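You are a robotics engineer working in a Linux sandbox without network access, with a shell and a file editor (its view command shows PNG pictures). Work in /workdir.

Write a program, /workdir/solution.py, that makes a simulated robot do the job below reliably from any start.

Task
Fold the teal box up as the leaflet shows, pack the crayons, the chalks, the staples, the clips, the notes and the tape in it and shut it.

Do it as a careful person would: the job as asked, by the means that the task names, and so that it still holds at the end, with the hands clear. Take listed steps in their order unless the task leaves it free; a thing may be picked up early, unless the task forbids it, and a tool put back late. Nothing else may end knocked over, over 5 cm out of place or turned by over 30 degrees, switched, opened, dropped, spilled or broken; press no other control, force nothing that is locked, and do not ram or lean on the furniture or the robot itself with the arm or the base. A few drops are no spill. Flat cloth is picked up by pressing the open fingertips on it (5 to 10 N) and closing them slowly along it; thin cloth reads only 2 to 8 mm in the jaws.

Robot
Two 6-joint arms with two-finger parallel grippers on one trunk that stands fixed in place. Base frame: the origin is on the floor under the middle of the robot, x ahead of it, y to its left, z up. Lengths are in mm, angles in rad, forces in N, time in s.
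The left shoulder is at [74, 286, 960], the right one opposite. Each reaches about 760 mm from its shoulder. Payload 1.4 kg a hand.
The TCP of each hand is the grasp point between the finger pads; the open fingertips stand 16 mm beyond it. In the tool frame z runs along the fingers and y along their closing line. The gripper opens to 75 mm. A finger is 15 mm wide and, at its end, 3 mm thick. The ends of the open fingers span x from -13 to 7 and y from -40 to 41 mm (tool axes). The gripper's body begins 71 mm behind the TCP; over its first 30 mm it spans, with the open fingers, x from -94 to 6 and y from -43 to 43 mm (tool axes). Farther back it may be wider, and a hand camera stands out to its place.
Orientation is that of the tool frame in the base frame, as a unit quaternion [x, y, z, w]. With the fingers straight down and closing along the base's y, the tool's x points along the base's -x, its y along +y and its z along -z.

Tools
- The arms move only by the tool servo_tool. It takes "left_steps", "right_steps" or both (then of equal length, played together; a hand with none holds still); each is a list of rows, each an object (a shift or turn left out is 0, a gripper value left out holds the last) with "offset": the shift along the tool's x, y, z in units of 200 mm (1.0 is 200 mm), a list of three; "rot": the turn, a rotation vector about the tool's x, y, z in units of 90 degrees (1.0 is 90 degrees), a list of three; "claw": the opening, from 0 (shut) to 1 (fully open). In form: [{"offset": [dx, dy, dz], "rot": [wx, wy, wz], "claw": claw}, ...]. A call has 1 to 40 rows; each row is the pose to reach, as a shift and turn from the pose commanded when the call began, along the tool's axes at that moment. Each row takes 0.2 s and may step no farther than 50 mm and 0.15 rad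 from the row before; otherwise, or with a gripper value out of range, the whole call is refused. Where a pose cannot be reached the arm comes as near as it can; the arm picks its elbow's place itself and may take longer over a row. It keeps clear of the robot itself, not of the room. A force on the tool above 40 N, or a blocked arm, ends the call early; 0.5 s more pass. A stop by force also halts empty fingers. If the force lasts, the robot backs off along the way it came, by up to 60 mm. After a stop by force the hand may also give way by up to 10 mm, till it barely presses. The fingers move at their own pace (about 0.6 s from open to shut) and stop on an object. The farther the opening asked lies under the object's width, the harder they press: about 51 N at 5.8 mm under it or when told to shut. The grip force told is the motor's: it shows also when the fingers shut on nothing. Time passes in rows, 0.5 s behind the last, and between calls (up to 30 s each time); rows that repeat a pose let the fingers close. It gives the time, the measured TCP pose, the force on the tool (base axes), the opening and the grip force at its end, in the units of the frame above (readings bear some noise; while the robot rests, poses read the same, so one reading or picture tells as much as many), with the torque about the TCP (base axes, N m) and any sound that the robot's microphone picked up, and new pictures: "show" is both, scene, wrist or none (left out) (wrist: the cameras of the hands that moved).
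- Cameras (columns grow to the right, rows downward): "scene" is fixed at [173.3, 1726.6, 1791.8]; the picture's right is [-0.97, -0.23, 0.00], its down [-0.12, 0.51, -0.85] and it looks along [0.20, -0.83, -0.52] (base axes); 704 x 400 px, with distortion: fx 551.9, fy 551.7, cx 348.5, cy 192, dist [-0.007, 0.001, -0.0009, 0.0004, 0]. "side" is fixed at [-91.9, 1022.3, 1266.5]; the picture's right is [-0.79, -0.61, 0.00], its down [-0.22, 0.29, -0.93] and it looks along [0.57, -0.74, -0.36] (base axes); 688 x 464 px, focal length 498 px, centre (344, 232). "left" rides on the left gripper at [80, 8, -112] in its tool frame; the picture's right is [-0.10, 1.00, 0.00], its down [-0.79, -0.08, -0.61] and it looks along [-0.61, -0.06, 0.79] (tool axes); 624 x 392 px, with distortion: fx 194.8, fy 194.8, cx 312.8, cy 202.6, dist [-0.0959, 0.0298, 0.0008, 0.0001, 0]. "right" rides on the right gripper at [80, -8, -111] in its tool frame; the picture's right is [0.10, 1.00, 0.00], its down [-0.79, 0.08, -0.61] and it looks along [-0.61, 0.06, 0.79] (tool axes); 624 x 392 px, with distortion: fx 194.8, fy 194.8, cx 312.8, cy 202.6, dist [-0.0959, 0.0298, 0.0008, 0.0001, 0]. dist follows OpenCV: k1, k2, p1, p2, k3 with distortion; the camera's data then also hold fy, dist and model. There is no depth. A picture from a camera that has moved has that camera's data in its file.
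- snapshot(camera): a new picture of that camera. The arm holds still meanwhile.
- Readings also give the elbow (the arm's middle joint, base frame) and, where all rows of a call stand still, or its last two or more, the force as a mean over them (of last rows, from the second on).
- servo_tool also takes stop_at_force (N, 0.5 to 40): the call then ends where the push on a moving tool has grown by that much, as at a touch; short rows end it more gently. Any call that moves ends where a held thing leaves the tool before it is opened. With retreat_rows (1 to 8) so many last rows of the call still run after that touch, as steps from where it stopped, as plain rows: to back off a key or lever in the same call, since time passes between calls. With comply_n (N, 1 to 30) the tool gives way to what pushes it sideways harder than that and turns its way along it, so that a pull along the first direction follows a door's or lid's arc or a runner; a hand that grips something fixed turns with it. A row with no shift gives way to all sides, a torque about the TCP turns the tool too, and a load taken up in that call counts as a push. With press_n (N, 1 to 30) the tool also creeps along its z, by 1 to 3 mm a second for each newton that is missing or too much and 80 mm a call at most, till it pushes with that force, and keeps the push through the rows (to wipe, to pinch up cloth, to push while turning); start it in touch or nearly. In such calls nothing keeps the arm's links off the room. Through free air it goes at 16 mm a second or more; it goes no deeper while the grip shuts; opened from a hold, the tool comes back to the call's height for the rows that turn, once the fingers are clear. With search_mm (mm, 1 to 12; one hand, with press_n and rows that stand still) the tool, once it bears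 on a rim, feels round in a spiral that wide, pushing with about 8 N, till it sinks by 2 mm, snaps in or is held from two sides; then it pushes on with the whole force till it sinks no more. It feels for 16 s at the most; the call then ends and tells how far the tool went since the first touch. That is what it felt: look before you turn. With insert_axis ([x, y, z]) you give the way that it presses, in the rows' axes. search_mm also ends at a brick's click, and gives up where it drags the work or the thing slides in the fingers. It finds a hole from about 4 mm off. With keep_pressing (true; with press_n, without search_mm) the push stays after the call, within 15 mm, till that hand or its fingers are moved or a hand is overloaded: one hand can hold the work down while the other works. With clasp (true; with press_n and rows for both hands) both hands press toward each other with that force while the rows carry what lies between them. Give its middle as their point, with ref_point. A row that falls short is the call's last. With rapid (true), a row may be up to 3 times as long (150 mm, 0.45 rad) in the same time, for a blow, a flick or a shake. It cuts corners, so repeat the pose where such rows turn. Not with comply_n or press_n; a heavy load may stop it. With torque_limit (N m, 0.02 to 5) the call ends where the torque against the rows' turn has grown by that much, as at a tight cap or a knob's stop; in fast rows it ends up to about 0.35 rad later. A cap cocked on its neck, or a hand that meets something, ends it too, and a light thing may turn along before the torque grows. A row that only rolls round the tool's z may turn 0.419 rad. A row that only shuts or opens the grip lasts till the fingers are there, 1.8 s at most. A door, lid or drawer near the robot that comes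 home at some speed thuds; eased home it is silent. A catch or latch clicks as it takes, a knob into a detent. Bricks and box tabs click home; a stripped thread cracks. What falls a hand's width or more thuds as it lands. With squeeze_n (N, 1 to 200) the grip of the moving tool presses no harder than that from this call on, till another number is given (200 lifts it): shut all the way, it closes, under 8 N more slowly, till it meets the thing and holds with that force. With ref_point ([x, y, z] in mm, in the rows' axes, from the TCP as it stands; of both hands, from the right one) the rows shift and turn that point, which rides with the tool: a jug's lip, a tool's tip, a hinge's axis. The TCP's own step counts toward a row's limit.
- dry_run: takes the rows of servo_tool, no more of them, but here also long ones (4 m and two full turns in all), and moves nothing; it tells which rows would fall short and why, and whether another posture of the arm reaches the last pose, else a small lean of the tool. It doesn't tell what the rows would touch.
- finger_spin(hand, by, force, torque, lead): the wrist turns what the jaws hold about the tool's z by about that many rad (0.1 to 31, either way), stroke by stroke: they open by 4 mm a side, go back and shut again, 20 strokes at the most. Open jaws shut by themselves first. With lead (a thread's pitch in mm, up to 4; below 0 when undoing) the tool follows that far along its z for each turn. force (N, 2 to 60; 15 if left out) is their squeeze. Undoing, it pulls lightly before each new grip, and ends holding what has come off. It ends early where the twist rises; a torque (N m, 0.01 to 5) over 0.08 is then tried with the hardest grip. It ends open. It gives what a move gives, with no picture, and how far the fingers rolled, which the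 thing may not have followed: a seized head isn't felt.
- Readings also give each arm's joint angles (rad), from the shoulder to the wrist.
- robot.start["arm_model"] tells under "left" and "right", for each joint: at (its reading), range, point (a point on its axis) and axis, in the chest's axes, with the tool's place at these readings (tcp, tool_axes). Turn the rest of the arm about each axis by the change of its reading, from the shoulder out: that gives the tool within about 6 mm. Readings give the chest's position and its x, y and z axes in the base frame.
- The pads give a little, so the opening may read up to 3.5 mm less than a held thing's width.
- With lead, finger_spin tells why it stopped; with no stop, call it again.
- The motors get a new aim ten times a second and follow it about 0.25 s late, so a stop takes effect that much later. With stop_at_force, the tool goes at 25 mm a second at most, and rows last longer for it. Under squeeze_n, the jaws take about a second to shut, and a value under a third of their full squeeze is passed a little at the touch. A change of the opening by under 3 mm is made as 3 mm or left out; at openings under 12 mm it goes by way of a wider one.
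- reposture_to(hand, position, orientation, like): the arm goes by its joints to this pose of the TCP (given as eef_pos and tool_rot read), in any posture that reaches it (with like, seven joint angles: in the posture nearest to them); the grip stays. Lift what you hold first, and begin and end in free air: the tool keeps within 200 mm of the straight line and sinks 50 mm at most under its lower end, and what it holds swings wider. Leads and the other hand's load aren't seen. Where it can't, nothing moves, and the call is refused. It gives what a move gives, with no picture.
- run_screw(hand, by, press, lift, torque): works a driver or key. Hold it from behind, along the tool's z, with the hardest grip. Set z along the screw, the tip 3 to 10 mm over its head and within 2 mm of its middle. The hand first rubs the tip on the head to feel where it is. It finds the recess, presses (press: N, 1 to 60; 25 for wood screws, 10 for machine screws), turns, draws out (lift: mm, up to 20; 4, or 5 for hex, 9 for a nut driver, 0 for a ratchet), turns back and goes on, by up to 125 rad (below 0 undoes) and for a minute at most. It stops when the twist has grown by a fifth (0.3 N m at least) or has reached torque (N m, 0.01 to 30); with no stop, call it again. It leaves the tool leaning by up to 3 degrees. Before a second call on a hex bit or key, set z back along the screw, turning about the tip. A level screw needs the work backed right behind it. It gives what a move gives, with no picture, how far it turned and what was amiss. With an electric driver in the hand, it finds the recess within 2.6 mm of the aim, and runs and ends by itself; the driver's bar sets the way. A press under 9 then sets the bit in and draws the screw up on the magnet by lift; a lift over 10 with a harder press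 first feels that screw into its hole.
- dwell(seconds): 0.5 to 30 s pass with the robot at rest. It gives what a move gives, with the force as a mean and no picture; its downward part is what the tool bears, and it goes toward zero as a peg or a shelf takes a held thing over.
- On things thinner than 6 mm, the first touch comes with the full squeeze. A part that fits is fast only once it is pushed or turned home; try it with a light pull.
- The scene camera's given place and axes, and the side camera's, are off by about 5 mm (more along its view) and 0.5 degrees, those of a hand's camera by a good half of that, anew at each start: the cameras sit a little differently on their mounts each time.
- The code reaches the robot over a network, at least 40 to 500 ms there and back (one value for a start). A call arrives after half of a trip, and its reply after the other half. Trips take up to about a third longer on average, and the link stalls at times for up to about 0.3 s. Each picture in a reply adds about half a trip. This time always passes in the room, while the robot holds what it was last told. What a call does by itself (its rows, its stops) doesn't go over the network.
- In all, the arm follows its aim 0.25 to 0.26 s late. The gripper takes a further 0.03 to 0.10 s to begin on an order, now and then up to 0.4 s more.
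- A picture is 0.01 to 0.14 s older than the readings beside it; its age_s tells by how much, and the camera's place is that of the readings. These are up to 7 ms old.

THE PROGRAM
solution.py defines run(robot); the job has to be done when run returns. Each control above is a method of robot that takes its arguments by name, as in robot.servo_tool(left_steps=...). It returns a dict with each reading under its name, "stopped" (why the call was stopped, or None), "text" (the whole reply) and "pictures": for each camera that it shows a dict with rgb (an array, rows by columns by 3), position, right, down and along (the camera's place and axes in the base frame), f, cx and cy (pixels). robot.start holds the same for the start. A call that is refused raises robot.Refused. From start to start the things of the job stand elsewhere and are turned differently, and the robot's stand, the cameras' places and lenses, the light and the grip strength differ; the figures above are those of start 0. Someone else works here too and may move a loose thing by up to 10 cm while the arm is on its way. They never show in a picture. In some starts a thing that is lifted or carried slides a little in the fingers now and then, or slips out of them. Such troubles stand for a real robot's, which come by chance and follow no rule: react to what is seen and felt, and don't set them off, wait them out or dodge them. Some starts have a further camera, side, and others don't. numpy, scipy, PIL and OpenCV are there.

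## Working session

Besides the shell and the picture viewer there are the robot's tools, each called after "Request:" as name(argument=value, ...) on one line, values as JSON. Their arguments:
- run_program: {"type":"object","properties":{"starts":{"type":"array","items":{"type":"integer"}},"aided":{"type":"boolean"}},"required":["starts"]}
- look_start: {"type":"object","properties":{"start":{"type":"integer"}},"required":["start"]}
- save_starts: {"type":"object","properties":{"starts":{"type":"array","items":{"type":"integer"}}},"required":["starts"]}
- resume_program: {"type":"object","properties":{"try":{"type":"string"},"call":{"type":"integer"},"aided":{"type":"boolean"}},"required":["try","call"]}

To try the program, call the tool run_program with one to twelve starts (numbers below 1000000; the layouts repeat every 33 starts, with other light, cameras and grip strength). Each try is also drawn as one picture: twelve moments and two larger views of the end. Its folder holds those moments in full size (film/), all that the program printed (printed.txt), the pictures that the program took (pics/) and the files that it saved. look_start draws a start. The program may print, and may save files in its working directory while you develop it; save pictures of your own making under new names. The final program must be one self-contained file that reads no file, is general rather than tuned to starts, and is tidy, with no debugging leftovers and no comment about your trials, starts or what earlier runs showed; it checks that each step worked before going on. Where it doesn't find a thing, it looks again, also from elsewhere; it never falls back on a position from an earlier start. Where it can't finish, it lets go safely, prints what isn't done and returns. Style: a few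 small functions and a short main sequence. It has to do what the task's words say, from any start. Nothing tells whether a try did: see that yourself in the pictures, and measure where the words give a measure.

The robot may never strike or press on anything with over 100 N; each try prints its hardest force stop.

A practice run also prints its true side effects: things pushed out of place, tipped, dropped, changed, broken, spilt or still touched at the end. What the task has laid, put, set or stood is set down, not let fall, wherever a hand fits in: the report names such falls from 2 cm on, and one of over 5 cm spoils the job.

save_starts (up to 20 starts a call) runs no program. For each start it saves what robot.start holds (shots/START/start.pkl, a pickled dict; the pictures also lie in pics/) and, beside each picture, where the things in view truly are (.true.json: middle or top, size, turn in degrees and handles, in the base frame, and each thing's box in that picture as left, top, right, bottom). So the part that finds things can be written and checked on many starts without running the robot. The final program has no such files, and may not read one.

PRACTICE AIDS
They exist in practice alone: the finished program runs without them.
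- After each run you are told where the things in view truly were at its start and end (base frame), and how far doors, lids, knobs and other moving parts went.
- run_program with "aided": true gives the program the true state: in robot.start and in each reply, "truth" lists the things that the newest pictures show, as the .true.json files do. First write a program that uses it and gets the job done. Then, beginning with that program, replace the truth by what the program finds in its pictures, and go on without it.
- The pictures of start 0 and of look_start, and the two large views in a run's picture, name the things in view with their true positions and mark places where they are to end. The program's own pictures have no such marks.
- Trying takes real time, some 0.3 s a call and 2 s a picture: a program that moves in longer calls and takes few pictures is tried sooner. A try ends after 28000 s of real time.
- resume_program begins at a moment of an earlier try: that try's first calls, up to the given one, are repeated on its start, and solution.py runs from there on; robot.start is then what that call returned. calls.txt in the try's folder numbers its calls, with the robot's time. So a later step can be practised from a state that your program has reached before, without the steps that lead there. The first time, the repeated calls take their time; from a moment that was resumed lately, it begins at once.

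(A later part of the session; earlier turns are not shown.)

```bash
cd /workdir; cat src/d_arm.py src/e_look.py
```

```text
# ---------------------------------------------------------------- the arms

JOINTS = [0, 1, 3, 4, 5, 6]
STIFFNESS = np.array([80, 80, 80, 10, 10, 10]) * 1e3         # N mm per rad
STICTION = np.array([4.5, 13, 10, 9, 7.5, 7.5]) / 1e3        # rad by which a joint trails its command
PLATFORM_FRONT, PLATFORM_LEVELS = 140, (845, 905)             # what the arms stand on
FINGER_END, JAWS = 16.0, 75.0
FINGER_OUTLINE = np.array([(-27.1, 0, -28), (-6.8, 0, -2), (5.2, 0, 0), (5.2, 3.1, 0), (5, 5.6, -14), (5, 8.7, -30)])
FINGER = np.array([(x, y, z) for xs, ys, z in (((-7, 5), (0, 3), 0), ((-70, 6), (0, 20), -76)) for x in xs for y in ys])
BODY = np.array(list(itertools.product((-94, 8), (-45, 45), (-74, -150))))
CAMERA = np.array(list(itertools.product((55, 105), (-30, 30), (-111, -151))))
UPPER_ARM, FOREARM, WRIST, ELBOW_BEND = 264.0, 252.2, 74.0, 0.2402

# Balls that stand for the arm: their middles, seen from the end of their link, and their radii.
FOREARM_BALLS = np.array([(0, 0, -170, 30), (0, 0, -80, 36), (0, 0, 0, 46)])
WRIST_BALLS = np.array([(-6, 0, -55, 46), (-72, 0, 0, 33)])
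HAND_BALLS = np.array([(-46, 0, -165, 35), (-44, 0, -112, 32), (87, 0, -142, 14), (-85, 50, -85, 15), (-85, -50, -85, 15),
                       (0, 48, -83, 12), (0, -48, -83, 12), (35, 0, -135, 14), (-30, 0, -35, 32), (0, 0, -5, 30)])
RADII = np.float32(np.vstack([FOREARM_BALLS, WRIST_BALLS, HAND_BALLS])[:, 3])
CUBE = np.array(list(itertools.product((-1, 1), repeat=3)))

Aim = collections.namedtuple('Aim', 'pose gap push', defaults=(None, None, (0, 0, 0)))


def hand_parts(gap):
    """The corners of the fingers, the gripper's body and the camera, in the frame of the fingertips."""
    return [(FINGER + Y * gap / 2) * [1, side, 1] for side in (1, -1)] + [BODY, CAMERA]


def pointing(point, yaw, pitch=0, roll=0):
    """The fingertips at a point, pointing down and by pitch toward yaw."""
    return pose(Rotation.from_euler('ZYZ', [yaw, 180 - pitch, roll], degrees=True).as_matrix(), point)


class Arm:
    """One arm: its kinematics, what was learnt of its errors and what it was last told.  Poses are the fingertips'."""

    def __init__(self, start, name):
        model = start['arm_model'][name]
        chest = np.round(start['chest position'], -1)
        self.name = name
        self.axes, self.pivots = unit(np.array(model['axis'])[JOINTS]), np.array(model['point'])[JOINTS] + chest
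        self.twists = [np.vstack([np.c_[np.cross(np.eye(3), axis), np.cross(pivot, axis)], np.zeros(4)])
                       for axis, pivot in zip(self.axes, self.pivots)]
        self.sign = np.sign(self.axes[0, 2])
        self.rest = np.array(model['at'])[JOINTS]
        self.low, self.high = np.array(model['range'])[JOINTS].T
        tool = Rotation.from_matrix(np.array(model['tool_axes']).T).as_matrix()
        self.home = pose(tool, model['tcp'] + chest) @ shift(0, 0, FINGER_END)
        self.shoulder = np.r_[self.pivots[0, :2], self.pivots[1, 2]]
        outward = 50 * np.sign(self.shoulder[1])
        self.parked = pointing(self.shoulder + apply(turn(Z, outward), [235, 0, 10]), outward)
        self.offsets, self.middles = np.zeros(6), self.balls_at_rest()
        self.gap, self.load, self.most_give = JAWS, None, 92
        self.note(start)
        self.restart()
        self.lens = View(start['pictures'][name])
        self.mount = inv(self.command @ shift(0, 0, FINGER_END)) @ self.lens.pose
        self.hide_hand(self.lens)

    def balls_at_rest(self):
        """The middles of the balls of the forearm, the wrist and the hand at the start."""
        slopes = np.degrees(np.cumsum(self.rest[1:4]) - [0, ELBOW_BEND, 0])
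        base = shift(*self.shoulder) @ turn(Z, np.degrees(self.rest[0]) * self.sign) @ shift(20, 0, 0)
        ends = np.cumsum([turn(Y, slope)[:3, 2] * length for slope, length in zip(slopes, (UPPER_ARM, FOREARM, WRIST))], 0)
        frames = [base @ shift(*end) @ turn(Y, slope) for end, slope in zip(ends[1:], slopes[1:])] + [self.home]
        return [apply(frame, balls[:, :3]) for frame, balls in zip(frames, (FOREARM_BALLS, WRIST_BALLS, HAND_BALLS))]

    def note(self, reply):
        self.read = np.array(reply[self.name + '_joint angles'])[JOINTS]
        self.opening = reply[self.name + '_opening']
        self.force = np.array(reply[self.name + '_wrist_force'])
        self.measured = pose(Rotation.from_quat(reply[self.name + '_tool_rot']).as_matrix(), reply[self.name + '_eef_pos'])

    def restart(self, stopped=True):
        """Go on from where the arm has got to.  After a stop the robot too takes that for the commanded pose."""
        self.command, self.goal = self.measured if stopped else self.command, self.tip()
        self.joints, self.lead, self.push = self.read, np.zeros(6), np.zeros(3)

    def links(self, joints):
        """How each link has moved from where it was at the start."""
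        angles = np.moveaxis(joints - self.rest, -1, 0)[..., None, None]
        turns = [np.eye(4) + np.sin(angle) * twist + (1 - np.cos(angle)) * (twist @ twist)
                 for twist, angle in zip(self.twists, angles)]
        return list(itertools.accumulate(turns, np.matmul))

    def tip(self, joints=None):
        return self.links((self.read if joints is None else joints) + self.offsets)[-1] @ self.home

    def solve(self, poses):
        """The joints for each of the poses, and how much room each leaves to the arm's limits (rad)."""
        sign, upper, fore, bend = self.sign, UPPER_ARM, FOREARM, ELBOW_BEND
        across, along = poses[..., :3, 0], poses[..., :3, 2]
        wrist = poses[..., :3, 3] - 44 * across - (166.4 + FINGER_END) * along - self.shoulder
        out = unit(wrist * [1, 1, 0])
        slope = np.arctan2((along * out).sum(-1), along[..., 2]) % (2 * np.pi)
        normal = out * np.cos(slope)[..., None] - Z * np.sin(slope)[..., None]
        radius = norm(wrist[..., :2], axis=-1) - 20 - WRIST * np.sin(slope)
        height = wrist[..., 2] - WRIST * np.cos(slope)
        stretch = (radius ** 2 + height ** 2 - upper ** 2 - fore ** 2) / (2 * upper * fore)
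        elbow = np.arccos(np.clip(stretch, -1, 1))
        lift = np.arctan2(radius, height) - np.arctan2(fore * np.sin(elbow), upper + fore * np.cos(elbow))
        roll = np.arctan2((across * np.cross(along, normal)).sum(-1), (across * normal).sum(-1))
        joints = np.stack([sign * np.arctan2(out[..., 1], out[..., 0]), lift, elbow + bend, slope - lift - elbow - bend,
                           np.arccos(sign * (along * np.cross(Z, out)).sum(-1)), sign * roll], -1) - self.offsets
        room = np.minimum(joints - self.low, self.high - joints).min(-1)
        return joints, np.minimum(room, 2 * (0.98 - stretch))

    def balls(self, joints, push=None):
        """The middles of the balls that stand for the arm at these joints, or where it is told to go so as to push."""
        links = self.links(joints + self.offsets + (0 if push is None else self.give(joints, push)))
        return np.concatenate([spots_at(links[link], middles) for link, middles in zip((2, 3, 5), self.middles)], -2)

    def room(self, poses, down=0):
        """The room that each pose leaves to the arm's limits, to its own foot and, as it bears down, to the platform."""
        joints, room = self.solve(poses)
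        balls = self.balls(joints[room > 0], -down * Z if down else None)
        slab = np.hypot(np.maximum(balls[..., 0] - PLATFORM_FRONT, 0), np.maximum(abs(balls[..., 2] - 829) - 10, 0)) - RADII
        foot = norm(np.maximum(balls - self.shoulder - 40 * Z, [-np.inf, -np.inf, 0]), axis=-1) - RADII
        room[room > 0] = np.minimum(room[room > 0], np.minimum(slab.min(-1) - 32, foot[:, 3:].min(-1) - 78) / 100)
        return room

    def nearest(self, target):
        """The joints for a pose, the hand leaning and rolling just as much as it takes to get there."""
        leans = np.radians(np.r_[0:70:0.25, 0:-50:-0.25])
        poses = np.repeat(target[None], len(leans), 0)
        side = unit(np.cross(target[:3, 3] - self.shoulder, Z))
        poses[:, :3, :3] = Rotation.from_rotvec(np.outer(leans, side)).as_matrix() @ target[:3, :3]
        for _ in range(2):
            roll = self.solve(poses)[0][:, 5]
            excess = (roll - np.clip(roll, self.low[5] + 0.04, self.high[5] - 0.04)) * self.sign
            poses[:, :3, :3] = poses[:, :3, :3] @ Rotation.from_rotvec(np.outer(-excess, Z)).as_matrix()
        joints, room = self.solve(poses)
        return np.clip(joints[np.argmin(abs(leans) + 1e3 * np.maximum(0.02 - room, 0))], self.low, self.high)

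    def line(self, aims, step):
        """Rows of joints, gap and push that go straight from aim to aim, by step mm at a time."""
        rows = []
        for target, gap, push in aims:
            target, push = self.goal if target is None else target, np.array(push, float)
            self.gap = self.gap if gap is None else gap
            distance, angle = apart(self.goal, target)
            count = int(np.ceil(max(distance / step, angle / min(7, 0.6 * step), norm(push - self.push) / 3, 1)))
            rows += [(self.nearest(blend(self.goal, target, part)), self.gap, self.push + (push - self.push) * part)
                     for part in np.arange(1, count + 1) / count]
            self.goal, self.push = target, push
        return rows

    def swing(self, target, gap=None):
        """Rows that go to a pose joint by joint, never lower than at either end."""
        ends = np.array([self.nearest(self.goal), self.nearest(target)])
        self.goal, self.push, self.gap = self.tip(ends[1]), np.zeros(3), self.gap if gap is None else gap
        heights = [self.tip(joints)[2, 3] for joints in ends]
        count = int(np.ceil(max(apart(self.tip(ends[0]), self.goal)[0] / 35, np.ptp(ends, axis=0).max() / 0.11, 1)))
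        rows = []
        for part in np.arange(1, count + 1) / count:
            joints = ends[0] + (ends[1] - ends[0]) * part
            sag = heights[0] + (heights[1] - heights[0]) * part - self.tip(joints)[2, 3]
            rows.append((self.nearest(shift(0, 0, sag) @ self.tip(joints)) if sag > 1 else joints, self.gap, self.push))
        return rows

    def give(self, joints, push):
        """How far the soft joints give under a push, short of where the robot would take the arm for blocked."""
        links = self.links(joints)
        point = links[-1][..., :3, :] @ self.home[:, 3]
        slopes = np.stack([np.cross(link[..., :3, :3] @ axis, point - link[..., :3, :] @ np.r_[pivot, 1])
                           for link, axis, pivot in zip(links, self.axes, self.pivots)], -2)
        bend = (slopes * push[..., None, :]).sum(-1) / STIFFNESS
        return bend * np.minimum(1, self.most_give / np.maximum(norm(bend[..., None, :] @ slopes, axis=-1), 1))

    def order(self, joints, push):
        """The pose to command so that the soft joints come to these angles and press with this force."""
        self.lead = np.clip(self.lead + 3 * (joints - self.joints), -STICTION, STICTION)
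        self.joints = joints
        asked = joints + self.lead + self.give(joints, push)
        return self.links(np.clip(asked, self.low + 0.006, self.high - 0.006))[-1] @ self.home @ shift(0, 0, -FINGER_END)

    def rows(self, orders):
        """The rows of a call that takes the arm through these poses and gaps."""
        moves, self.command = [(inv(self.command) @ command, gap) for command, gap in orders], orders[-1][0]
        return [{'offset': list(move[:3, 3] / 200), 'rot': list(rotvec(move[:3, :3]) / (np.pi / 2)),
                 'claw': float(np.clip(gap / JAWS, 0, 1))} for move, gap in moves]

    def hide_hand(self, view):
        for corners in hand_parts(self.opening)[:3]:
            view.hide(view.project(apply(inv(self.mount), corners)))

    def view(self, picture):
        """The hand camera's picture, placed by the corrected kinematics and with the robot itself masked."""
        view = View(picture)
        view.pose = self.tip() @ self.mount
        self.hide_hand(view)
        pixels = np.argwhere(view.clear[::8, ::8])[:, ::-1] * 8
        for height in (level for level in PLATFORM_LEVELS if level < view.pose[2, 3]):
            for x, y in pixels[view.on_plane(pixels, height)[:, 0] < PLATFORM_FRONT]:
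                view.clear[max(y - 6, 0):y + 7, max(x - 6, 0):x + 7] = 0
        return view

    def fit_mount(self, views):
        """Correct the camera's place on the hand by where the open fingers show in these pictures."""
        dark = -np.mean([view.rgb.max(2) for view in views], 0)
        corners = FINGER_OUTLINE + Y * self.opening / 2
        pieces = [(a + (b - a) * part, unit(b - a)) for a, b in zip(corners, corners[1:])
                  for part in (np.linspace(0.15, 0.85, 6) if norm(b - a) > 5 else [0.5])]
        points, along = (np.vstack([part, part * [1, -1, 1]]) for part in map(np.array, zip(*pieces)))
        points, along, change = apply(inv(self.mount), points), along @ self.mount[:3, :3], np.zeros(3)
        outward = np.cross(unit(points), along) * np.repeat([-1, 1], len(pieces))[:, None]
        for reach in (12, 8, 4, 2):
            pixels, normals = views[0].outline(points - change, along, outward)
            edges, fall = find_edges(dark, pixels, normals, reach)
            change = settle(lambda x: ((views[0].project(points - x) - edges) * normals).sum(1)[fall > 6],
                            change, np.full(3, 4.0), reach / 8)[0]
        self.mount = self.mount @ shift(*change)


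class Rig:
    """Both arms, moved through the robot's calls."""

    def __init__(self, robot):
        self.robot = robot
        self.left, self.right = self.arms = [Arm(robot.start, name) for name in ('left', 'right')]
        self.clicks = 0

    def note(self, reply):
        self.clicks += reply['text'].count('click')
        for arm in self.arms:
            arm.note(reply)

    def other(self, arm):
        return self.right if arm is self.left else self.left

    def play(self, tracks, **options):
        """Play each arm's rows together."""
        count = max(map(len, tracks.values()))
        rows = [{arm: rows[min(index, len(rows) - 1)] for arm, rows in tracks.items()} for index in range(count)]
        self.send([{arm: (arm.order(joints, push), gap) for arm, (joints, gap, push) in row.items()} for row in rows], options)

    def send(self, orders, options):
        """Send poses and gaps to the robot in steps that it takes.  Card that slips from the jaws is no reason to stop."""
        steps, last = [], {arm: arm.command for arm in orders[0]}
        for order in orders:
            pieces = 1 + int(max(max(np.divide(apart(last[arm], order[arm][0]), (48, 8.2))) for arm in order))
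            steps += [{arm: (blend(last[arm], command, (piece + 1) / pieces), gap) for arm, (command, gap) in order.items()}
                      for piece in range(pieces)]
            last = {arm: command for arm, (command, _) in order.items()}
        for index in range(0, len(steps), 40):
            batch = steps[index:index + 40]
            reply = self.robot.servo_tool(**{arm.name + '_steps': arm.rows([step[arm] for step in batch]) for arm in last}, **options)
            self.note(reply)
            slipped = re.search(r'row (\d+).*held thing left', reply['text'])
            if slipped and not any(arm.load for arm in self.arms):
                held = {arm: (arm.command, arm.gap) for arm in self.arms}
                for arm in self.arms:
                    arm.command = arm.measured
                    self.anchor(arm)
                return self.send([{**held, **step} for step in steps[index + int(slipped[1]):] or [steps[-1]]], options)
            stopped = 'now the measured one' in reply['text']
            if stopped or 'out of reach' in reply['text']:
                for arm in self.arms if stopped else last:
                    arm.most_give = max(arm.most_give - 7 * (arm in last and 'blocked' in reply['text']), 70)
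                    arm.restart(stopped)
                raise Stopped

    def anchor(self, arm):
        """Tell the arm its whole pose anew: after a stop it is not known exactly what it aims at."""
        self.note(self.robot.reposture_to(
            hand=arm.name, position=list(arm.command[:3, 3]), like=list(np.insert(arm.read, 2, 0)),
            orientation=list(Rotation.from_matrix(arm.command[:3, :3]).as_quat())))

    def move(self, arm, aims, step=25, **options):
        self.play({arm: arm.line(aims, step)}, **options)

    def wait(self, seconds):
        self.note(self.robot.dwell(seconds=seconds))

    def picture(self, arm):
        """What a hand's camera sees once the arm has come to rest."""
        self.wait(0.5)
        view, other = arm.view(self.robot.snapshot(camera=arm.name)['pictures'][arm.name]), self.other(arm)
        parts = [apply(other.tip(), corners) for corners in hand_parts(other.opening)]
        parts += [middle + max(radius, 40) * CUBE for middle, radius in zip(other.balls(other.read), RADII[:7])]
        for corners in (apply(inv(view.pose), corners) for corners in parts):
            if corners[:, 2].min() > 10:
                view.hide(view.project(corners))
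        return view
# ---------------------------------------------------------------- looking at the box

GLANCES = [(5, 0), (25, 0), (10, 60), (10, -60)]             # the hand's pitch and roll when it looks at the box


class Job(Rig):
    """The rig with what is known of the box and its surroundings."""

    def __init__(self, robot):
        super().__init__(robot)
        self.frame = on_table(400, 200, -90)
        self.angles = dict.fromkeys(NAMES, 0.0)
        self.things, self.misfit = {}, np.zeros(len(NAMES))
        self.edge = self.board = self.clearing = self.airspace = None

    def holds(self, arm):
        """Whether an arm has a thing in its jaws."""
        return arm.load is not None and abs(arm.opening + 1 - THINGS[arm.load].size[1]) < 6

    def local(self, arm):
        """An arm's fingertips in the box frame."""
        return inv(self.frame) @ arm.tip()

    def panel(self, name, changes={}):
        """A panel's pose in the box frame, with some angles changed."""
        return panel_frames({**self.angles, **changes})[NAMES.index(name)]

    def rim(self, changes={}):
        return carried(panel_frames({**self.angles, **changes})[RIM_PANEL], RIM_POINT)

    def raised(self, but=(), changes={}):
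        """Points on the rims of the panels that stand off the table, in the box frame."""
        wanted = (self.rim(changes)[:, 2] > 8) & ~np.isin(RIM_PANEL, [NAMES.index(name) for name in but])
        return np.vstack([-Z * 1e3, self.rim(changes)[wanted][::2]])

    def travel(self, arm, target, gap=None):
        """Go to a pose, by way of a height at which the hand clears the box unless it is near.  A load is kept low."""
        def ends(height):
            return [shift(0, 0, max(TABLE + height - spot[2, 3], 0)) @ spot for spot in (arm.goal, target)]

        def is_clear(height):
            route = arm.tip(np.linspace(*map(arm.nearest, ends(height)), 16))
            return clearance(inv(self.frame) @ route, JAWS, self.rim()[::2]).min() > 25

        top = 0 if max(apart(arm.goal, target)) < 20 else int(max(self.rim()[:, 2].max(), 40)) + 35
        start, end = ends(next(filter(is_clear, range(85, top, 15) if arm.load else ()), top))
        self.play({arm: arm.line([Aim(start)], 35) + arm.swing(end, gap) + arm.line([Aim(target)], 35)})

    def aims(self, poses, gap=None, down=0):
        return [Aim(self.frame @ local, gap, -down * Z) for local in poses]

    def placed(self, aims):
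        """Aims given in the box frame, for where the box now lies."""
        return [Aim(self.frame @ local, gap, self.frame[:3, :3] @ push) for local, gap, push in aims]

    def from_shoulder(self, arm, point, pitch=0, roll=0):
        """The pose in the box frame at a point of it, leaning away from the arm's shoulder."""
        return pointing(point, heading(point - apply(inv(self.frame), arm.shoulder)), pitch, roll)


def measure(job, arm, view, guesses=({},), scores=0, tilt=1.0):
    """Fit the box to a view, which adds to the scores of the guesses at its angles; gives them if it shows well."""
    pivot, place, unsure = job.local(arm)[:3, 3], place_of(job.frame), list(guesses[0])
    loose = {name: 4 if name in unsure else 2 for name in NAMES if name in unsure or 4 < abs(job.angles[name]) != 90}
    for patch in (patch for name in THINGS for patch in patches(view, name)):
        view.hide(patch, 4)
    for widely in (False, True):
        if widely:
            around = itertools.product(range(-120, 121, 30), range(-120, 121, 30), range(-36, 37, 12))
            place = search_box([view], job.angles, place + np.array(list(around)))[0]
        frame = fit_box(view, on_table(*place), job.angles, {}, (24, 16, 8), pivot, tilt, unsure)[0]
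        frame, angles, _, _ = fit_box(view, frame, job.angles, loose, (8, 4), pivot, tilt, unsure)
        total = scores + (evidence(view, frame, angles, guesses) if unsure else np.zeros(1))
        angles.update(guesses[total.argmax()])
        frame, angles, spread, share = fit_box(view, on_table(*place_of(frame)), angles, loose, (8, 6, 4, 2), pivot, tilt)
        wrong, seen = Coverage(view, frame, angles).mismatch(angles)
        if share - 4 * wrong / seen > 0.55 and spread[3:6].max() < 4:
            job.frame, job.angles = frame, angles
            return total
    panels, _, pixels, normals = visible_rim(view, inv(view.pose) @ frame @ panel_frames(angles))
    job.misfit += np.bincount(panels, 1.0 - 2 * teal_edges(view, pixels, normals, 2)[1], len(NAMES))


def viewpoint(job, arm, guesses, visited):
    """A new pose of the hand from which much of the box shows, and the rim of the panel in question tells its angle."""
    name = next(iter(guesses[0]), 'floor')
    middle = job.rim()[np.isin(RIM_PANEL, NAMES.index(name))].mean(0) * [0.8, 0.8, 0]
    height = max(job.rim(guess)[:, 2].max() for guess in (guesses[0], guesses[len(guesses) // 2], guesses[-1])) + 60
    poses = job.frame @ np.array([job.from_shoulder(arm, middle + [x, y, max(height, 140 + 12 * len(visited))], pitch, roll)
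                                  for x in (-90, 0, 90) for y in (-90, 0, 90) for pitch, roll in GLANCES])
    bent = panel_frames({**job.angles, name: job.angles[name] + 8 * (name != 'floor')})

    def worth(hand):
        camera, eye = inv(hand @ arm.mount) @ job.frame, apply(inv(job.frame) @ hand, arm.mount[:3, 3])
        panels, flat, pixels, normals = visible_rim(arm.lens, camera @ panel_frames(job.angles))
        shifts = abs(((arm.lens.project(carried((camera @ bent)[panels], flat)) - pixels) * normals).sum(1))
        likeness = max([(unit(eye - middle) @ unit(before - middle)) for before in visited], default=0)
        return (np.sqrt(np.minimum(shifts[panels == NAMES.index(name)] / 4, 1).sum()) + 0.3 * np.sqrt(len(panels))
                - apart(arm.goal, hand)[1] / 100 - 60 * max(likeness - 0.88, 0)), eye

    hardship = strain(arm.room(poses)) + 3 * intrusion(job, poses)
    best = max(poses[hardship <= hardship.min() + 6], key=lambda hand: worth(hand)[0])
    visited.append(worth(best)[1])
    return best


def examine(job, arm, guesses=({},), patient=True):
    """Look from one place after another till the box shows, and two pictures or more agree on a guess at its angles."""
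    scores, shown, visited = np.zeros(len(guesses)), 0, []
    firsts = np.array([next(iter(guess.values()), 0) for guess in guesses])
    job.angles.update(guesses[len(guesses) // 2])
    job.misfit = np.zeros(len(NAMES))
    for index in range(6):
        attempt(job, job.travel, arm, viewpoint(job, arm, guesses, visited))
        total = measure(job, arm, job.picture(arm), guesses, scores)
        if total is not None:
            scores, shown = total, shown + 1
            rivals = scores[abs(firsts - firsts[scores.argmax()]) > 10]
            trace(job, None, f'evidence {firsts[scores.argmax()]:.0f} by {scores.max() - rivals.max(initial=-999):.0f}')
            if not len(rivals) or shown > 1 and scores.max() - rivals.max() > 44 - 12 * shown:
                return
        elif index == 2 and patient and not shown:
            name = NAMES[job.misfit[1:].argmax() + 1]
            examine(job, arm, outcomes(job, name, -48 * ('ear' in name), 108), False)
            if name in guesses[0]:
                return
    require(shown, 'the box was lost from sight')


def outcomes(job, name, low, high):
    """Guesses at a panel's angle.  A side that was pressed far over has pushed its unfolded ears outward."""
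    ears = [ear for ear in NAMES if PANELS[ear][0] == name and name in SIDES and job.angles[ear] < 8]
    return [{name: angle, **dict.fromkeys(ears, splay)} for angle in np.arange(low, high + 1, 4.0)
            for splay in ((0, -12, -24, -36, -48) if ears and angle > 74 else (0,))]


def look(job, arm):
    """Measure the box from where the hand is, or else from above; tells by how much it was off there."""
    here, before = arm.goal[:3, 3], job.frame
    if measure(job, arm, job.picture(arm)) is None:
        examine(job, arm)
    return norm(apply(job.frame @ inv(before), here) - here)


def hover(job, arm, local, gap, height=60):
    """Bring the hand over a pose in the box frame, measuring the box from there till it stays put."""
    for _ in range(4):
        job.travel(arm, job.frame @ shift(0, 0, height) @ local, gap)
        if look(job, arm) < 12:
            return job.travel(arm, job.frame @ shift(0, 0, height) @ local, gap)
    raise Failed('the box does not lie still')


def park(job, arm):
    if apart(arm.goal, arm.parked)[0] > 20:
        job.travel(arm, arm.parked)


def recover(job):
    """After a stop: let go, raise the hands that are near the box, apart if need be, and tell each arm its pose anew."""
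    def move(arm, *aims):
        with contextlib.suppress(Stopped):
            job.move(arm, aims, squeeze_n=GRIP if job.holds(arm) else 200)

    for arm in job.arms:
        move(arm, *[Aim(None, 0 if job.holds(arm) else min(arm.opening + 25, JAWS))] * 3)
    for aside, arm in itertools.product((0, 0.4, 1), job.arms):
        rise, away = TABLE + 150 - arm.goal[2, 3], unit((arm.goal - job.other(arm).goal)[:3, 3] * [1, 1, 0])
        if rise > 10:
            move(arm, Aim(shift(*rise * (Z + aside * away)) @ arm.goal))
    for arm in job.arms:
        try:
            job.anchor(arm)
        except job.robot.Refused:
            with contextlib.suppress(Stopped, job.robot.Refused):
                park(job, arm)
                job.anchor(arm)


def attempt(job, step, *details):
    """Do a step; if a move of it is cut short, get the hands free."""
    try:
        step(*details)
    except Stopped:
        recover(job)


def find_blank(job):
    """Find the flat blank in the first pictures, or else in new ones from above the table."""
    pictures = job.robot.start['pictures']
    views = [arm.view(pictures[arm.name]) for arm in job.arms]
    views += [View(picture) for name, picture in pictures.items() if name not in ('left', 'right')]
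    places = list(itertools.product(range(250, 650, 50), range(-400, 500, 50), range(0, 360, 20)))
    for yaw in (-25, 0, -50, None):
        place, cover = search_box(views, job.angles, places)
        if cover > 0.4:
            job.frame = on_table(*place)
            return
        if yaw is not None:
            job.travel(job.left, pointing(job.left.shoulder + apply(turn(Z, yaw), [330, 0, 40]), yaw, 25))
            views = [job.picture(job.left)]
    raise Failed('the box was not found')


def calibrate(job, reach):
    """Learn both cameras' mounts and both arms' joint offsets from pictures of the flat blank, taken within a reach."""
    seen = []
    for arm, side in zip(job.arms, (1, -1)):
        views = []
        for back, height, pitch, roll in ((0, 170, 15, 0), (20, 110, 10, 60), (0, 100, 40, 10), (60, 120, 10, -60)):
            point = np.maximum(job.frame[:3, 3], [400, -np.inf, 0]) + Z * height
            inward = (arm.shoulder - point) * [1, 1, 0]
            short = max(norm(inward) - reach, 0)
            point = apply(inv(job.frame), point + (back + short) * unit(inward))
            job.travel(arm, job.frame @ job.from_shoulder(arm, point, pitch, roll * side / (1 + short / 250)), JAWS)
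            views.append(job.picture(arm))
            if measure(job, arm, views[-1], tilt=4) is not None:
                seen.append((arm, arm.read, inv(job.frame) @ views[-1].pose, place_of(job.frame)))
                job.frame = on_table(*place_of(job.frame))
        arm.fit_mount(views)
        park(job, arm)
    if any(sum(sight[0] is arm for sight in seen) < 2 for arm in job.arms):
        return False

    def misses(x):
        job.left.offsets, job.right.offsets = x[:6] / 20, x[6:12] / 20
        pairs = [(arm.tip(read), on_table(*x[12:]) @ camera @ inv(arm.mount)) for arm, read, camera, _ in seen]
        return np.concatenate([x[:12]] + [np.r_[(a - b)[:3, 3], 200 * rotvec(a[:3, :3] @ b[:3, :3].T)] for a, b in pairs])

    best = least_squares(misses, np.r_[np.zeros(12), seen[0][3]], loss='soft_l1', f_scale=2).x
    job.frame, worst = on_table(*best[12:]), abs(misses(best)[12:]).max()
    for arm in job.arms:
        arm.goal = arm.tip(arm.joints)
    return worst < 6
```

```bash
cd /workdir; cat src/e_map.py src/f_plan.py src/g_fold.py
```

```text
# ---------------------------------------------------------------- the table

MAP_CORNER, MAP_CELL, MAP_SHAPE = np.array([0, -600]), 4, (250, 350)
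MAP_POINTS = np.dstack([*np.indices(MAP_SHAPE) * MAP_CELL + MAP_CORNER[:, None, None], np.full(MAP_SHAPE, TABLE)])


def survey(job):
    """Pictures of the whole table, from high above it."""
    views = []
    for arm, looks in ((job.left, ((40, 25), (0, 0), (-15, 30))), (job.right, ((30, 0), (10, 30), (-20, 20)))):
        for yaw, pitch in looks:
            job.travel(arm, pointing(arm.shoulder + apply(turn(Z, yaw), [260 + 3 * pitch, 0, 40]), yaw, pitch), JAWS)
            views.append(job.picture(arm))
        park(job, arm)
    return views


def bare(view):
    """Where a picture shows something like the bare table: grey, bright and smooth."""
    shade = cv2.GaussianBlur(np.log(view.value + 0.1), (0, 0), 1.2)
    return (view.colour < 0.1) & (view.value > 0.6) & (np.hypot(*np.gradient(shade)) < 0.017)


def poll(views, masks):
    """For each spot of the table, the views' votes for and against its lying in their masks; near ones weigh most."""
    votes = np.zeros(MAP_SHAPE)
    for view, mask in zip(views, masks):
        points = apply(inv(view.pose), MAP_POINTS)
        weight = (unit(points)[..., 2] > 0.45) / norm(points, axis=-1) ** 2
        votes += weight * sample(np.where(mask, 1.0, -1.0) * view.clear, view.project(points), 0)
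    return votes


def distances(mask):
    """How far each spot of the table is from those in a mask."""
    return cv2.distanceTransform(np.uint8(~mask), cv2.DIST_L2, 5) * MAP_CELL


def map_table(job, views):
    """Find the table's front edge, and how far each spot is from all that stands round the box and from the leaflet."""
    votes = poll(views, map(bare, views))
    off_card = distances(owners(apply(inv(job.frame), MAP_POINTS).reshape(-1, 3)).reshape(MAP_SHAPE) < 255)
    share = ((votes > 0) & (off_card > 14)).sum(1) / np.maximum(((votes != 0) & (off_card > 14)).sum(1), 20)
    job.edge = MAP_POINTS[np.argmax(np.convolve(share > 0.5, np.ones(10), 'valid') == 10), 0, 0] - MAP_CELL
    free = (votes > 0) | (off_card <= 14) | (MAP_POINTS[..., 0] < job.edge + 28)
    free = distances(distances(~free) > 28) <= 28
    free = distances(distances(free) > 10) > 10
    parts = cv2.connectedComponents(np.uint8(free), connectivity=4)[1]
    drawings = distances((poll(views, [view.teal for view in views]) > 0) & (off_card > 35) & (MAP_POINTS[..., 0] > job.edge))
    job.clearing, job.airspace = distances(parts != parts[0, 0]), distances((parts != parts[0, 0]) & (drawings < 160))


def on_map(image, points):
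    return map_coordinates(image, np.moveaxis(points[..., :2] - MAP_CORNER, -1, 0) / MAP_CELL, order=1, mode='nearest')


def intrusion(job, poses):
    """By how much the hand comes too near to the leaflet, which leans back, in each of these poses."""
    balls = spots_at(poses, [(-44, 0, -185), (-60, 0, -115), (80, 0, -130), (-30, 0, -70)])
    return np.maximum([105, 65, 50, 55] - on_map(job.airspace, balls - 0.45 * X * (balls[..., 2:] - TABLE)), 0).max(-1)
# ---------------------------------------------------------------- choosing how to work, and where

# Ways to do a step: for each, its data, the hand's poses in the box frame and a penalty.  The footing must lie on the
# table.  The hand bears down with the given force; that shifts it along its reach, so it should work across that.
# Where the step takes two hands, the other one presses the box down at one of the held points, or goes through one
# of the held sets of poses, clear of the walls.
Ways = collections.namedtuple('Ways', 'options poses penalties footing down across held walls', defaults=(0, 0 * X, None, None))

HOLD = 16
LEANS = np.array([turn(X, tilt) @ turn(Y, -pitch) @ turn(Z, roll)
                  for tilt in (0, -20, 20) for roll in (0, -45, 45) for pitch in (10, 25, 40)])
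CELL, CELLS = np.array([25, 30, 15]), np.array([41, 45, 24])     # the grid of places (x, y, yaw) for the box


def clearance(poses, gap, points):
    """How far the hand stays from these points, and its body from the table, in each pose in the box frame."""
    parts = hand_parts(gap)
    room = spots_at(poses, np.vstack([parts[0][4:], parts[1][4:], *parts[2:]]))[..., 2].min(-1)
    local = (points - poses[..., None, :3, 3]) @ poses[..., :3, :3]
    for part in parts:
        faces = np.unique(ConvexHull(part).equations.round(3), axis=0)
        room = np.minimum(room, (local @ faces[:, :3].T + faces[:, 3]).max(-1).min(-1))
    return room


def strain(room):
    return 40 * np.maximum(0.3 - room, 0) + 1e3 * np.maximum(0.08 - room, 0)


def arms_apart(first, second):
    """The room between two arms; the last but two axes of their balls list poses, of which any two may meet."""
    radii = [np.tile(RADII, balls.shape[-3]) for balls in (first, second)]
    a, b = (np.float32(balls).reshape(*balls.shape[:-3], -1, 3) for balls in (first, second))
    squares = (a * a).sum(-1)[..., None] + (b * b).sum(-1)[..., None, :] - 2 * a @ np.swapaxes(b, -1, -2)
    return ((np.sqrt(abs(squares)) - radii[1]).min(-1) - radii[0]).min(-1)


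def bearing(arm, poses, down):
    """The arm's balls in these poses, and where it is told to go so as to bear down in them."""
    joints = arm.solve(poses)[0]
    return np.concatenate([arm.balls(joints, push) for push in ([None, -down * Z] if down else [None])], -3)


def coming(arm, poses):
    """The arm's balls on its way from where it is parked to just over each of these poses."""
    start, ends = arm.solve(arm.parked)[0], arm.solve(shift(0, 0, 70) @ poses)[0]
    return arm.balls(start + (ends[..., None, :] - start) * np.array([[0.5], [0.75], [1]]))


def holds(arm, frames, held, leans):
    """Sets of poses in which an arm could hold the box, for each of the frames."""
    if held.ndim > 2:
        return frames[:, None, None] @ held
    spots = spots_at(frames, held)
    out = unit((spots - arm.shoulder) * [1, 1, 0])
    poses = np.tile(np.eye(4), (*spots.shape[:2], 1, 1))
    poses[..., :3, :] = np.stack([-out, np.cross(Z, out), 0 * out - Z, spots], -1)
    return (poses[:, :, None] @ leans).reshape(len(frames), -1, 1, 4, 4)


def holding(job, worker, ways, frames, places, poses):
    """The other hand's holds in each frame, and what each costs while the worker goes through its poses in these places."""
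    arm = job.other(worker)
    spots = holds(arm, frames, ways.held, LEANS if len(frames) == 1 else LEANS[:3])
    walls = clearance(inv(frames)[:, None] @ spots[:, :, 0], 0, ways.walls)
    own = (strain(arm.room(spots, HOLD).min(-1)) + 25 * (1 + spots[..., -1, 2, 2]) + 3 * intrusion(job, spots).max(-1)
           + 4 * np.maximum(12 - walls, 0))
    balls, theirs = bearing(arm, spots, HOLD), np.hstack([coming(worker, poses[:, 0]), bearing(worker, poses, ways.down)])
    between = np.array([arms_apart(balls[place], other) for place, other in zip(places, theirs)])
    return spots, own[places] + 0.5 * np.maximum(45 - between, 0) + 2 * np.maximum(18 - between, 0)


def costs(job, ways, frames):
    """The cost of each way for each arm, with the box in each of these frames."""
    poses, across = frames[:, None, None] @ ways.poses, frames[:, None, :3, :3] @ ways.across
    overhang = np.maximum(job.edge - spots_at(frames, ways.footing)[..., 0].min(1), 0)
    table = np.zeros((len(frames), 2, 1)) + ways.penalties + (5 * overhang[:, None] + 3 * intrusion(job, poses).max(2))[:, None]
    for own, arm in zip(np.swapaxes(table, 0, 1), job.arms):
        reach = (poses[..., :3, 3] - arm.shoulder) * [1, 1, 0]
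        own += strain(arm.room(poses, ways.down).min(2)) + np.maximum(norm(reach, axis=-1).max(2) - 450, 0) / 6
        own += 100 * np.maximum(abs((unit(reach[:, :, 0]) * across).sum(-1) + 0.1) - 0.5, 0)
        if ways.held is not None:
            hopeful = own <= np.minimum(own.min(1, keepdims=True) + 15, max(own.min() + 15, 45))
            places, index = np.unique(np.nonzero(hopeful)[0], return_inverse=True)
            own[hopeful] += holding(job, arm, ways, frames[places], index, poses[hopeful])[1].min(1)
            own[~hopeful] += 300
    return table


def choose(job, ways):
    """The best arm and way where the box lies; the other arm is parked."""
    table = costs(job, ways, job.frame[None])[0]
    arm, way = np.unravel_index(table.argmin(), table.shape)
    park(job, job.arms[1 - arm])
    trace(job, job.arms[arm], f'choose {table.min():.0f}')
    return job.arms[arm], ways.options[way]


def choose_pair(job, ways):
    """The best working arm and way for two hands, and the other hand's poses in the box frame; the worker is parked."""
    frames, places = job.frame[None], [0] * len(ways.poses)
    spots, extras = zip(*(holding(job, arm, ways, frames, places, job.frame @ ways.poses) for arm in job.arms))
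    table = costs(job, ways._replace(held=None), frames)[0, ..., None] + extras
    arm, way, hold = np.unravel_index(table.argmin(), table.shape)
    park(job, job.arms[arm])
    trace(job, job.arms[arm], f'choose hold {(inv(job.frame) @ spots[arm][0, hold])[0, :3, 3].round()} cost {table.min():.0f} {extras[arm][way, hold]:.0f}')
    return job.arms[arm], ways.options[way], inv(job.frame) @ spots[arm][0, hold]


def press(job, arm, spot, gap=None, force=HOLD):
    """Come down gently on a spot of the box and bear on it."""
    job.move(arm, job.aims([shift(0, 0, 13) @ spot], gap), squeeze_n=200)
    job.move(arm, job.aims([shift(0, 0, -3) @ spot] * 2) + job.aims([spot], down=force), step=1.7)


def hold_floor(job, ways, path, height, force=HOLD):
    """Press the floor down with one hand and bring the other over the start of its path; gives that arm and its way."""
    arm, option, (spot,) = choose_pair(job, ways)
    hover(job, job.other(arm), spot, 0, 70)
    press(job, job.other(arm), spot, 0, force)
    start = path(option)[0]
    job.travel(arm, job.frame @ shift(0, 0, height) @ start.pose, start.gap)
    measure(job, arm, job.picture(arm))
    return arm, option


def lift_off(job, arm):
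    job.move(arm, [Aim(), Aim(shift(0, 0, 8) @ arm.goal), Aim(shift(0, 0, 100) @ arm.goal)])


def pinch(point, direction, flip):
    """The jaws across the flat card, their tips at this point of it and pointing this way along it."""
    along = np.r_[cos_sin(direction), 0]
    return pose(np.array([np.cross(flip * Z, along), flip * Z, along]).T, [*point, CARD / 2])


def side_grips(job, rows, pitches, depth):
    """Grips from above on the sides that stand up, and their penalties."""
    sides = {name: sign for name, sign in (('left side', -1), ('right side', 1)) if job.angles[name] > 50}
    grips = np.array([job.panel(name) @ pinch((sign * (152 - depth), y), 90 + sign * 90 + pitch, flip)
                      for name, sign in sides.items() for y in rows for pitch in pitches for flip in (1, -1)])
    return grips, 3 * np.maximum(8 - clearance(grips, 24, job.raised(sides)), 0)


def grasp(job, arm, grip, gap, force):
    """Close the jaws on a standing panel."""
    hover(job, arm, grip @ shift(0, 0, -45), gap, 25)
    job.move(arm, job.aims([grip @ shift(0, 0, -45), grip]), step=12)
    job.move(arm, job.aims([grip] * 4, 0), squeeze_n=force)
    if arm.opening < 0.8:
        raise Stopped


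def release(job, arm, gap):
    back = arm.goal @ shift(0, 0, -45)
    job.move(arm, [Aim()] * 2 + [Aim(None, gap)] * 3 + [Aim(back), Aim(shift(0, 0, 45) @ back)], squeeze_n=200)


def crowding(job, frames):
    """By how much the box comes too near to other things, or to the robot, in each of these frames."""
    rim = spots_at(frames, job.rim()[::6])
    return np.maximum(12 - np.minimum(on_map(job.clearing, rim), rim[..., 0] - 100).min(-1), 0)


def carry(job, arm, grip, route):
    """Take the box by a side and slide it along a route."""
    park(job, job.other(arm))
    grasp(job, arm, grip, 30, 30)
    job.move(arm, [Aim(shift(0, 0, 4) @ frame @ grip) for frame in route] + [Aim(route[-1] @ grip)], step=15)
    job.frame = route[-1]
    release(job, arm, 30)
    look(job, arm)


def free_places(job):
    """The cells of the grid round the box through which it may slide, its own first, and the frames there."""
    cells = np.indices(CELLS).reshape(3, -1).T
    places = place_of(job.frame) + ((cells + CELLS // 2) % CELLS - CELLS // 2) * CELL
    near = (abs(places[:, :2] - [job.edge + 180, 210]) < [150, 290]).all(1) | (cells == 0).all(1)
    frames = np.array([on_table(*place) for place in places[near]])
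    middles = spots_at(frames, [job.rim().mean(0)])[:, 0, 0]
    free = (crowding(job, frames) <= crowding(job, frames[0]) + 1) & (middles >= min(job.edge + 65, middles[0]))
    return cells[near][free], frames[free]


def slides(job, frames, pairs, grips, penalties):
    """The least effort of sliding the box from the first frame to each, and the step before on that way.

    Nodes number the frames: first with the box let go, then for each grip of each arm.
    """
    poses, count = frames[:, None] @ grips, len(frames)
    tolls = np.hstack([strain(arm.room(poses) - intrusion(job, poses) / 50) for arm in job.arms])
    usable, (a, b) = tolls < 45, pairs.T
    (pair, hand), (place, grip) = np.nonzero(usable[a] & usable[b]), np.nonzero(usable)
    lengths = 0.7 * norm(np.c_[(frames[a] - frames[b])[:, :2, 3] / 30, (frames[a] - frames[b])[:, :2, 0] * 4], axis=1)
    efforts = np.r_[lengths[pair] + tolls[a[pair], hand] / 15, 3 + np.tile(penalties, 2)[grip] / 2 + tolls[usable] / 6]
    ends = np.r_[a[pair] + count * (hand + 1), place], np.r_[b[pair] + count * (hand + 1), place + count * (grip + 1)]
    return dijkstra(coo_matrix((efforts, ends), 2 * [count + tolls.size]), False, 0, True)


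def plan_carries(job, steps, limit, urgent):
    """The carries that take the box to the best place for these steps, and the cost of the urgent ones there."""
    (cells, frames), (grips, penalties) = free_places(job), side_grips(job, (-25, 25), range(-30, 31, 15), 28)
    pairs = cKDTree(cells, boxsize=CELLS).query_pairs(1.5, output_type='ndarray')
    efforts, before = slides(job, frames, pairs, grips, penalties + 15 * (1 + grips[:, 2, 2]))
    count = len(frames)
    each, wanted = np.full((len(steps), count), 1e3), np.nonzero(np.isfinite(efforts[:count]))[0]
    for row, ways in zip(each, steps):
        for batch in np.array_split(wanted, len(wanted) // 200 + 1):
            row[batch] = costs(job, ways, frames[batch]).min((1, 2))
        wanted = wanted[each[0, wanted] <= each[0].min() + 100]
    worst = each[:urgent].max(0)
    around = np.bincount(pairs.ravel(), np.minimum(worst, 150)[pairs[:, ::-1].ravel()] - 40, count) / 18
    target = (worst + np.minimum(each, 2 * limit).sum(0) + 0.2 * around + efforts[:count] + 5 * crowding(job, frames)).argmin()
    nodes = [target]
    while nodes[0]:
        nodes.insert(0, before[nodes[0]])
    hops = [(divmod(hand - 1, len(grips)), np.array(list(part)) % count)
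            for hand, part in itertools.groupby(nodes, lambda node: node // count) if hand]
    trace(job, job.left, f'arrange {worst[0]:.0f} -> {place_of(frames[target]).round()} {each[:, target].round()} hops {[(arm, len(p)) for (arm, _), p in hops]}')
    return [(job.arms[arm], grips[grip], frames[route]) for (arm, grip), route in hops], worst[target]


def arrange(job, steps, limit=18, urgent=1):
    """Unless the urgent first of these steps go well where the box lies, slide it to where all of them go best."""
    enough = limit
    for _ in range(3):
        here = max(costs(job, ways, job.frame[None]).min() for ways in steps[:urgent])
        if here <= enough or max(map(job.angles.get, SIDES)) <= 50:
            return
        carries, there = plan_carries(job, steps, limit, urgent)
        for details in carries if there < here - 10 else ():
            carry(job, *details)
        enough = max(limit, there + 20)


def review(job, guesses):
    """Find out with the nearer hand's camera which of the guesses at the box's angles has come true."""
    arm = min(job.arms, key=lambda arm: norm(job.local(arm)[:3, 3]))
    attempt(job, park, job, job.other(arm))
    examine(job, arm, guesses)
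    mark(job)


def work_on(job, name, wanted, step, tries):
    """Repeat a step till a panel rests at the wanted angle or beyond, looking after each time; tells whether it does."""
    for _ in range(tries):
        if job.angles[name] >= wanted:
            break
        attempt(job, step)
        before = job.angles[name]
        review(job, outcomes(job, name, *((-60, 108) if 'ear' in name else (max(before - 12, 0), min(before + 60, 108)))))
    return job.angles[name] >= wanted
# ---------------------------------------------------------------- creasing a flap with one hand

LEAN, NIP = 50, 9


class Crease:
    """A way for the jaws to stand across a hinge: one finger on the flat card, the other beyond the flap's edge."""

    def __init__(self, name, along, flip, pitch):
        _, self.outward, distance, outline = PANELS[name]
        self.length = max(np.dot(outline, self.outward[:2])) - distance
        self.force = 2.1 * np.ptp(np.dot(outline, np.cross(Z, self.outward)[:2])) / self.length
        self.hinge = self.outward * distance + abs(np.cross(Z, self.outward)) * along
        self.name, self.flip, self.pitch = name, flip, pitch

    def pose(self, inside, lean, gap, height=0):
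        """The inner fingertip this far inside the hinge, the hand leaning inward over it."""
        cos, sin = cos_sin(lean)
        span, across = self.outward * cos + Z * sin, self.flip * np.cross(self.outward, Z)
        along = self.outward * sin - Z * cos
        axes = np.array([across, np.cross(along, across), along]).T @ turn(Y, -self.pitch)[:3, :3]
        corner = axes[:, 0] * (5 if self.pitch > 0 else -7 if self.pitch < 0 else 0)
        return pose(axes, self.hinge - self.outward * inside + Z * (CARD + height) + span * gap / 2 - corner)

    def stance(self, inside, angle, depth):
        """The lean and the gap at which the outer finger holds the flap at this angle, its edge that far up the pad."""
        cos, sin = cos_sin(angle)
        edge = np.array([inside + self.length * cos, self.length * sin - CARD / 2])
        face = edge - 9 * np.array([cos, sin]) + CARD / 2 * np.array([sin, -cos])
        lean = heading(edge) - np.degrees(np.arcsin(min(depth / norm(edge), 1)))
        lean = np.clip(min(max(lean, angle - 90), heading(face)), -3, LEAN)
        crossing = (inside * sin + CARD) / np.sin(np.radians(angle - lean)) if angle > 90 + lean else 0
        return lean, max(edge @ cos_sin(lean), crossing)


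def crease_ways(job, name):
    middle = 200 if 'wing' in name else 0
    options = [Crease(name, middle + along, flip, pitch)
               for along in (-16, 16) for flip in (1, -1) for pitch in range(-15, 36, 5)]
    poses = np.array([[way.pose(20, lean, 50) for lean in (-3, LEAN)] for way in options])
    free = clearance(poses, 50, job.raised([name, *(other for other in NAMES if PANELS[other][0] == name)])).min(1)
    footing = [way.hinge + way.outward * reach for way in (options[0], options[-1]) for reach in (15, -60)]
    return Ways(options, poses, [abs(way.pitch) for way in options] + 10 * np.maximum(10 - free, 0), footing, 27, PANELS[name][1])


def stand(job, arm, way, inside, lean, gap, force):
    """Set the inner finger down on the card and press."""
    hover(job, arm, way.pose(inside, lean, gap), gap, 45)
    press(job, arm, way.pose(inside, lean, gap), gap, force)


def let_go(job, arm, way, inside, held, free):
    """Let the flap spring back, going from one lean and gap to another about the inner finger, and lift the hand off."""
    stances = np.linspace(held, free, 6)[1:]
    job.move(arm, [Aim(job.frame @ way.pose(inside, lean, gap), gap, -6 * Z) for lean, gap in stances])
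    job.move(arm, job.aims([way.pose(inside, *free, height) for height in (0, 6, 70)]))


def pry(job, arm, way, extra, down=25):
    """Break a flat flap's crease: nip its cut edge against the finger on the card and rock the hand inward."""
    away = unit((way.hinge - apply(inv(job.frame), arm.shoulder)) * [1, 1, 0]) @ way.outward
    gap, lean = way.length + NIP + 5.5, -4 - 4 * max(away, 0) - extra       # the load tips the hand away from the shoulder
    stand(job, arm, way, NIP, lean, gap, down)
    job.move(arm, job.aims([way.pose(NIP, lean, gap - 5)] * 6, 0, down), squeeze_n=22)
    job.move(arm, job.aims([way.pose(NIP, lean, gap - 6) for lean in np.linspace(lean + 8, 32, 5)], 0, down))
    job.move(arm, job.aims([way.pose(NIP, LEAN, gap - 7)], 0, down), squeeze_n=2 * way.force)
    trace(job, arm, f'pry {away:.1f} {lean:.0f}')
    let_go(job, arm, way, NIP, (LEAN, gap - 7), (10, JAWS))


def flatten(job, arm, way, inside, seconds, force=28):
    """With the outer fingertip on the flap that leans far over, press it down onto the card and let it up again."""
    def aim(angle, force):
        cos, sin = cos_sin(angle)
        radius = min(way.length - 7, inside * cos_sin(48)[1] / cos_sin(228 - angle)[1])
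        tip = radius * np.array([cos, sin]) + CARD / 2 * np.array([sin, -cos - 1]) + [inside, 0]
        return job.placed([Aim(way.pose(inside, heading(tip), norm(tip)), norm(tip), -force * (Z + way.outward / 4))])[0]

    job.move(arm, [aim(angle, force) for angle in (138, 144, 150, 156, 162, 168, 174, 174, 174)], step=8, squeeze_n=200)
    job.wait(seconds)
    trace(job, arm, 'flat')
    job.move(arm, [aim(angle, force) for angle, force in ((165, 20), (150, 14), (135, 12))], step=8)


def fold_over(job, arm, way, most, seconds=0, down=24):
    """Stand one finger on the card and carry the raised flap over with the other, like a pair of compasses."""
    start = job.angles[way.name]
    depth = 12 if start > 50 else min(way.length * cos_sin(start)[1], 30)
    inside = max(spot for spot in range(10, int(way.length) + 7) if way.stance(spot, start, depth)[1] < JAWS - 7)
    lean, gap = way.stance(inside, start, depth)
    most = min(most, LEAN + np.degrees(np.arccos(max((4 - inside * cos_sin(LEAN)[0]) / way.length, -1))))
    stand(job, arm, way, inside, lean, JAWS, down)
    stances = [(lean, opening) for opening in np.linspace(JAWS, gap, 5)]
    stances += [way.stance(inside, angle, depth) for angle in np.r_[start:most:6, [most] * 3]]
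    job.move(arm, [Aim(job.frame @ way.pose(inside, lean, gap), max(gap - 4, 0), -down * Z)
                   for lean, gap in stances], squeeze_n=2.5 * way.force)
    trace(job, arm, f'fold {inside} {most:.0f} {stances[-1][0]:.0f} {stances[-1][1]:.0f}')
    if seconds:
        flatten(job, arm, way, inside, seconds)
    let_go(job, arm, way, inside, stances[-1], (max(lean, 3), JAWS))


def crease(job, name, wanted, later=(), tries=9):
    """Bend a flap of the flat card so far over that it comes to rest at the wanted angle."""
    def step():
        arrange(job, [crease_ways(job, flap) for flap in (name, *later)])
        arm, way = choose(job, crease_ways(job, name))
        trace(job, arm, f'choose way {way.flip} {way.pitch}')
        if job.angles[name] < 8:
            pry(job, arm, way, next(extras))
        elif job.angles[name] <= 50:
            fold_over(job, arm, way, 117)
        else:
            fold_over(job, arm, way, 132 if wanted > 75 else 126, 0 if wanted < 75 else 12)

    extras = itertools.cycle((0, 2.5, -2))
    return work_on(job, name, wanted, step, tries)
```

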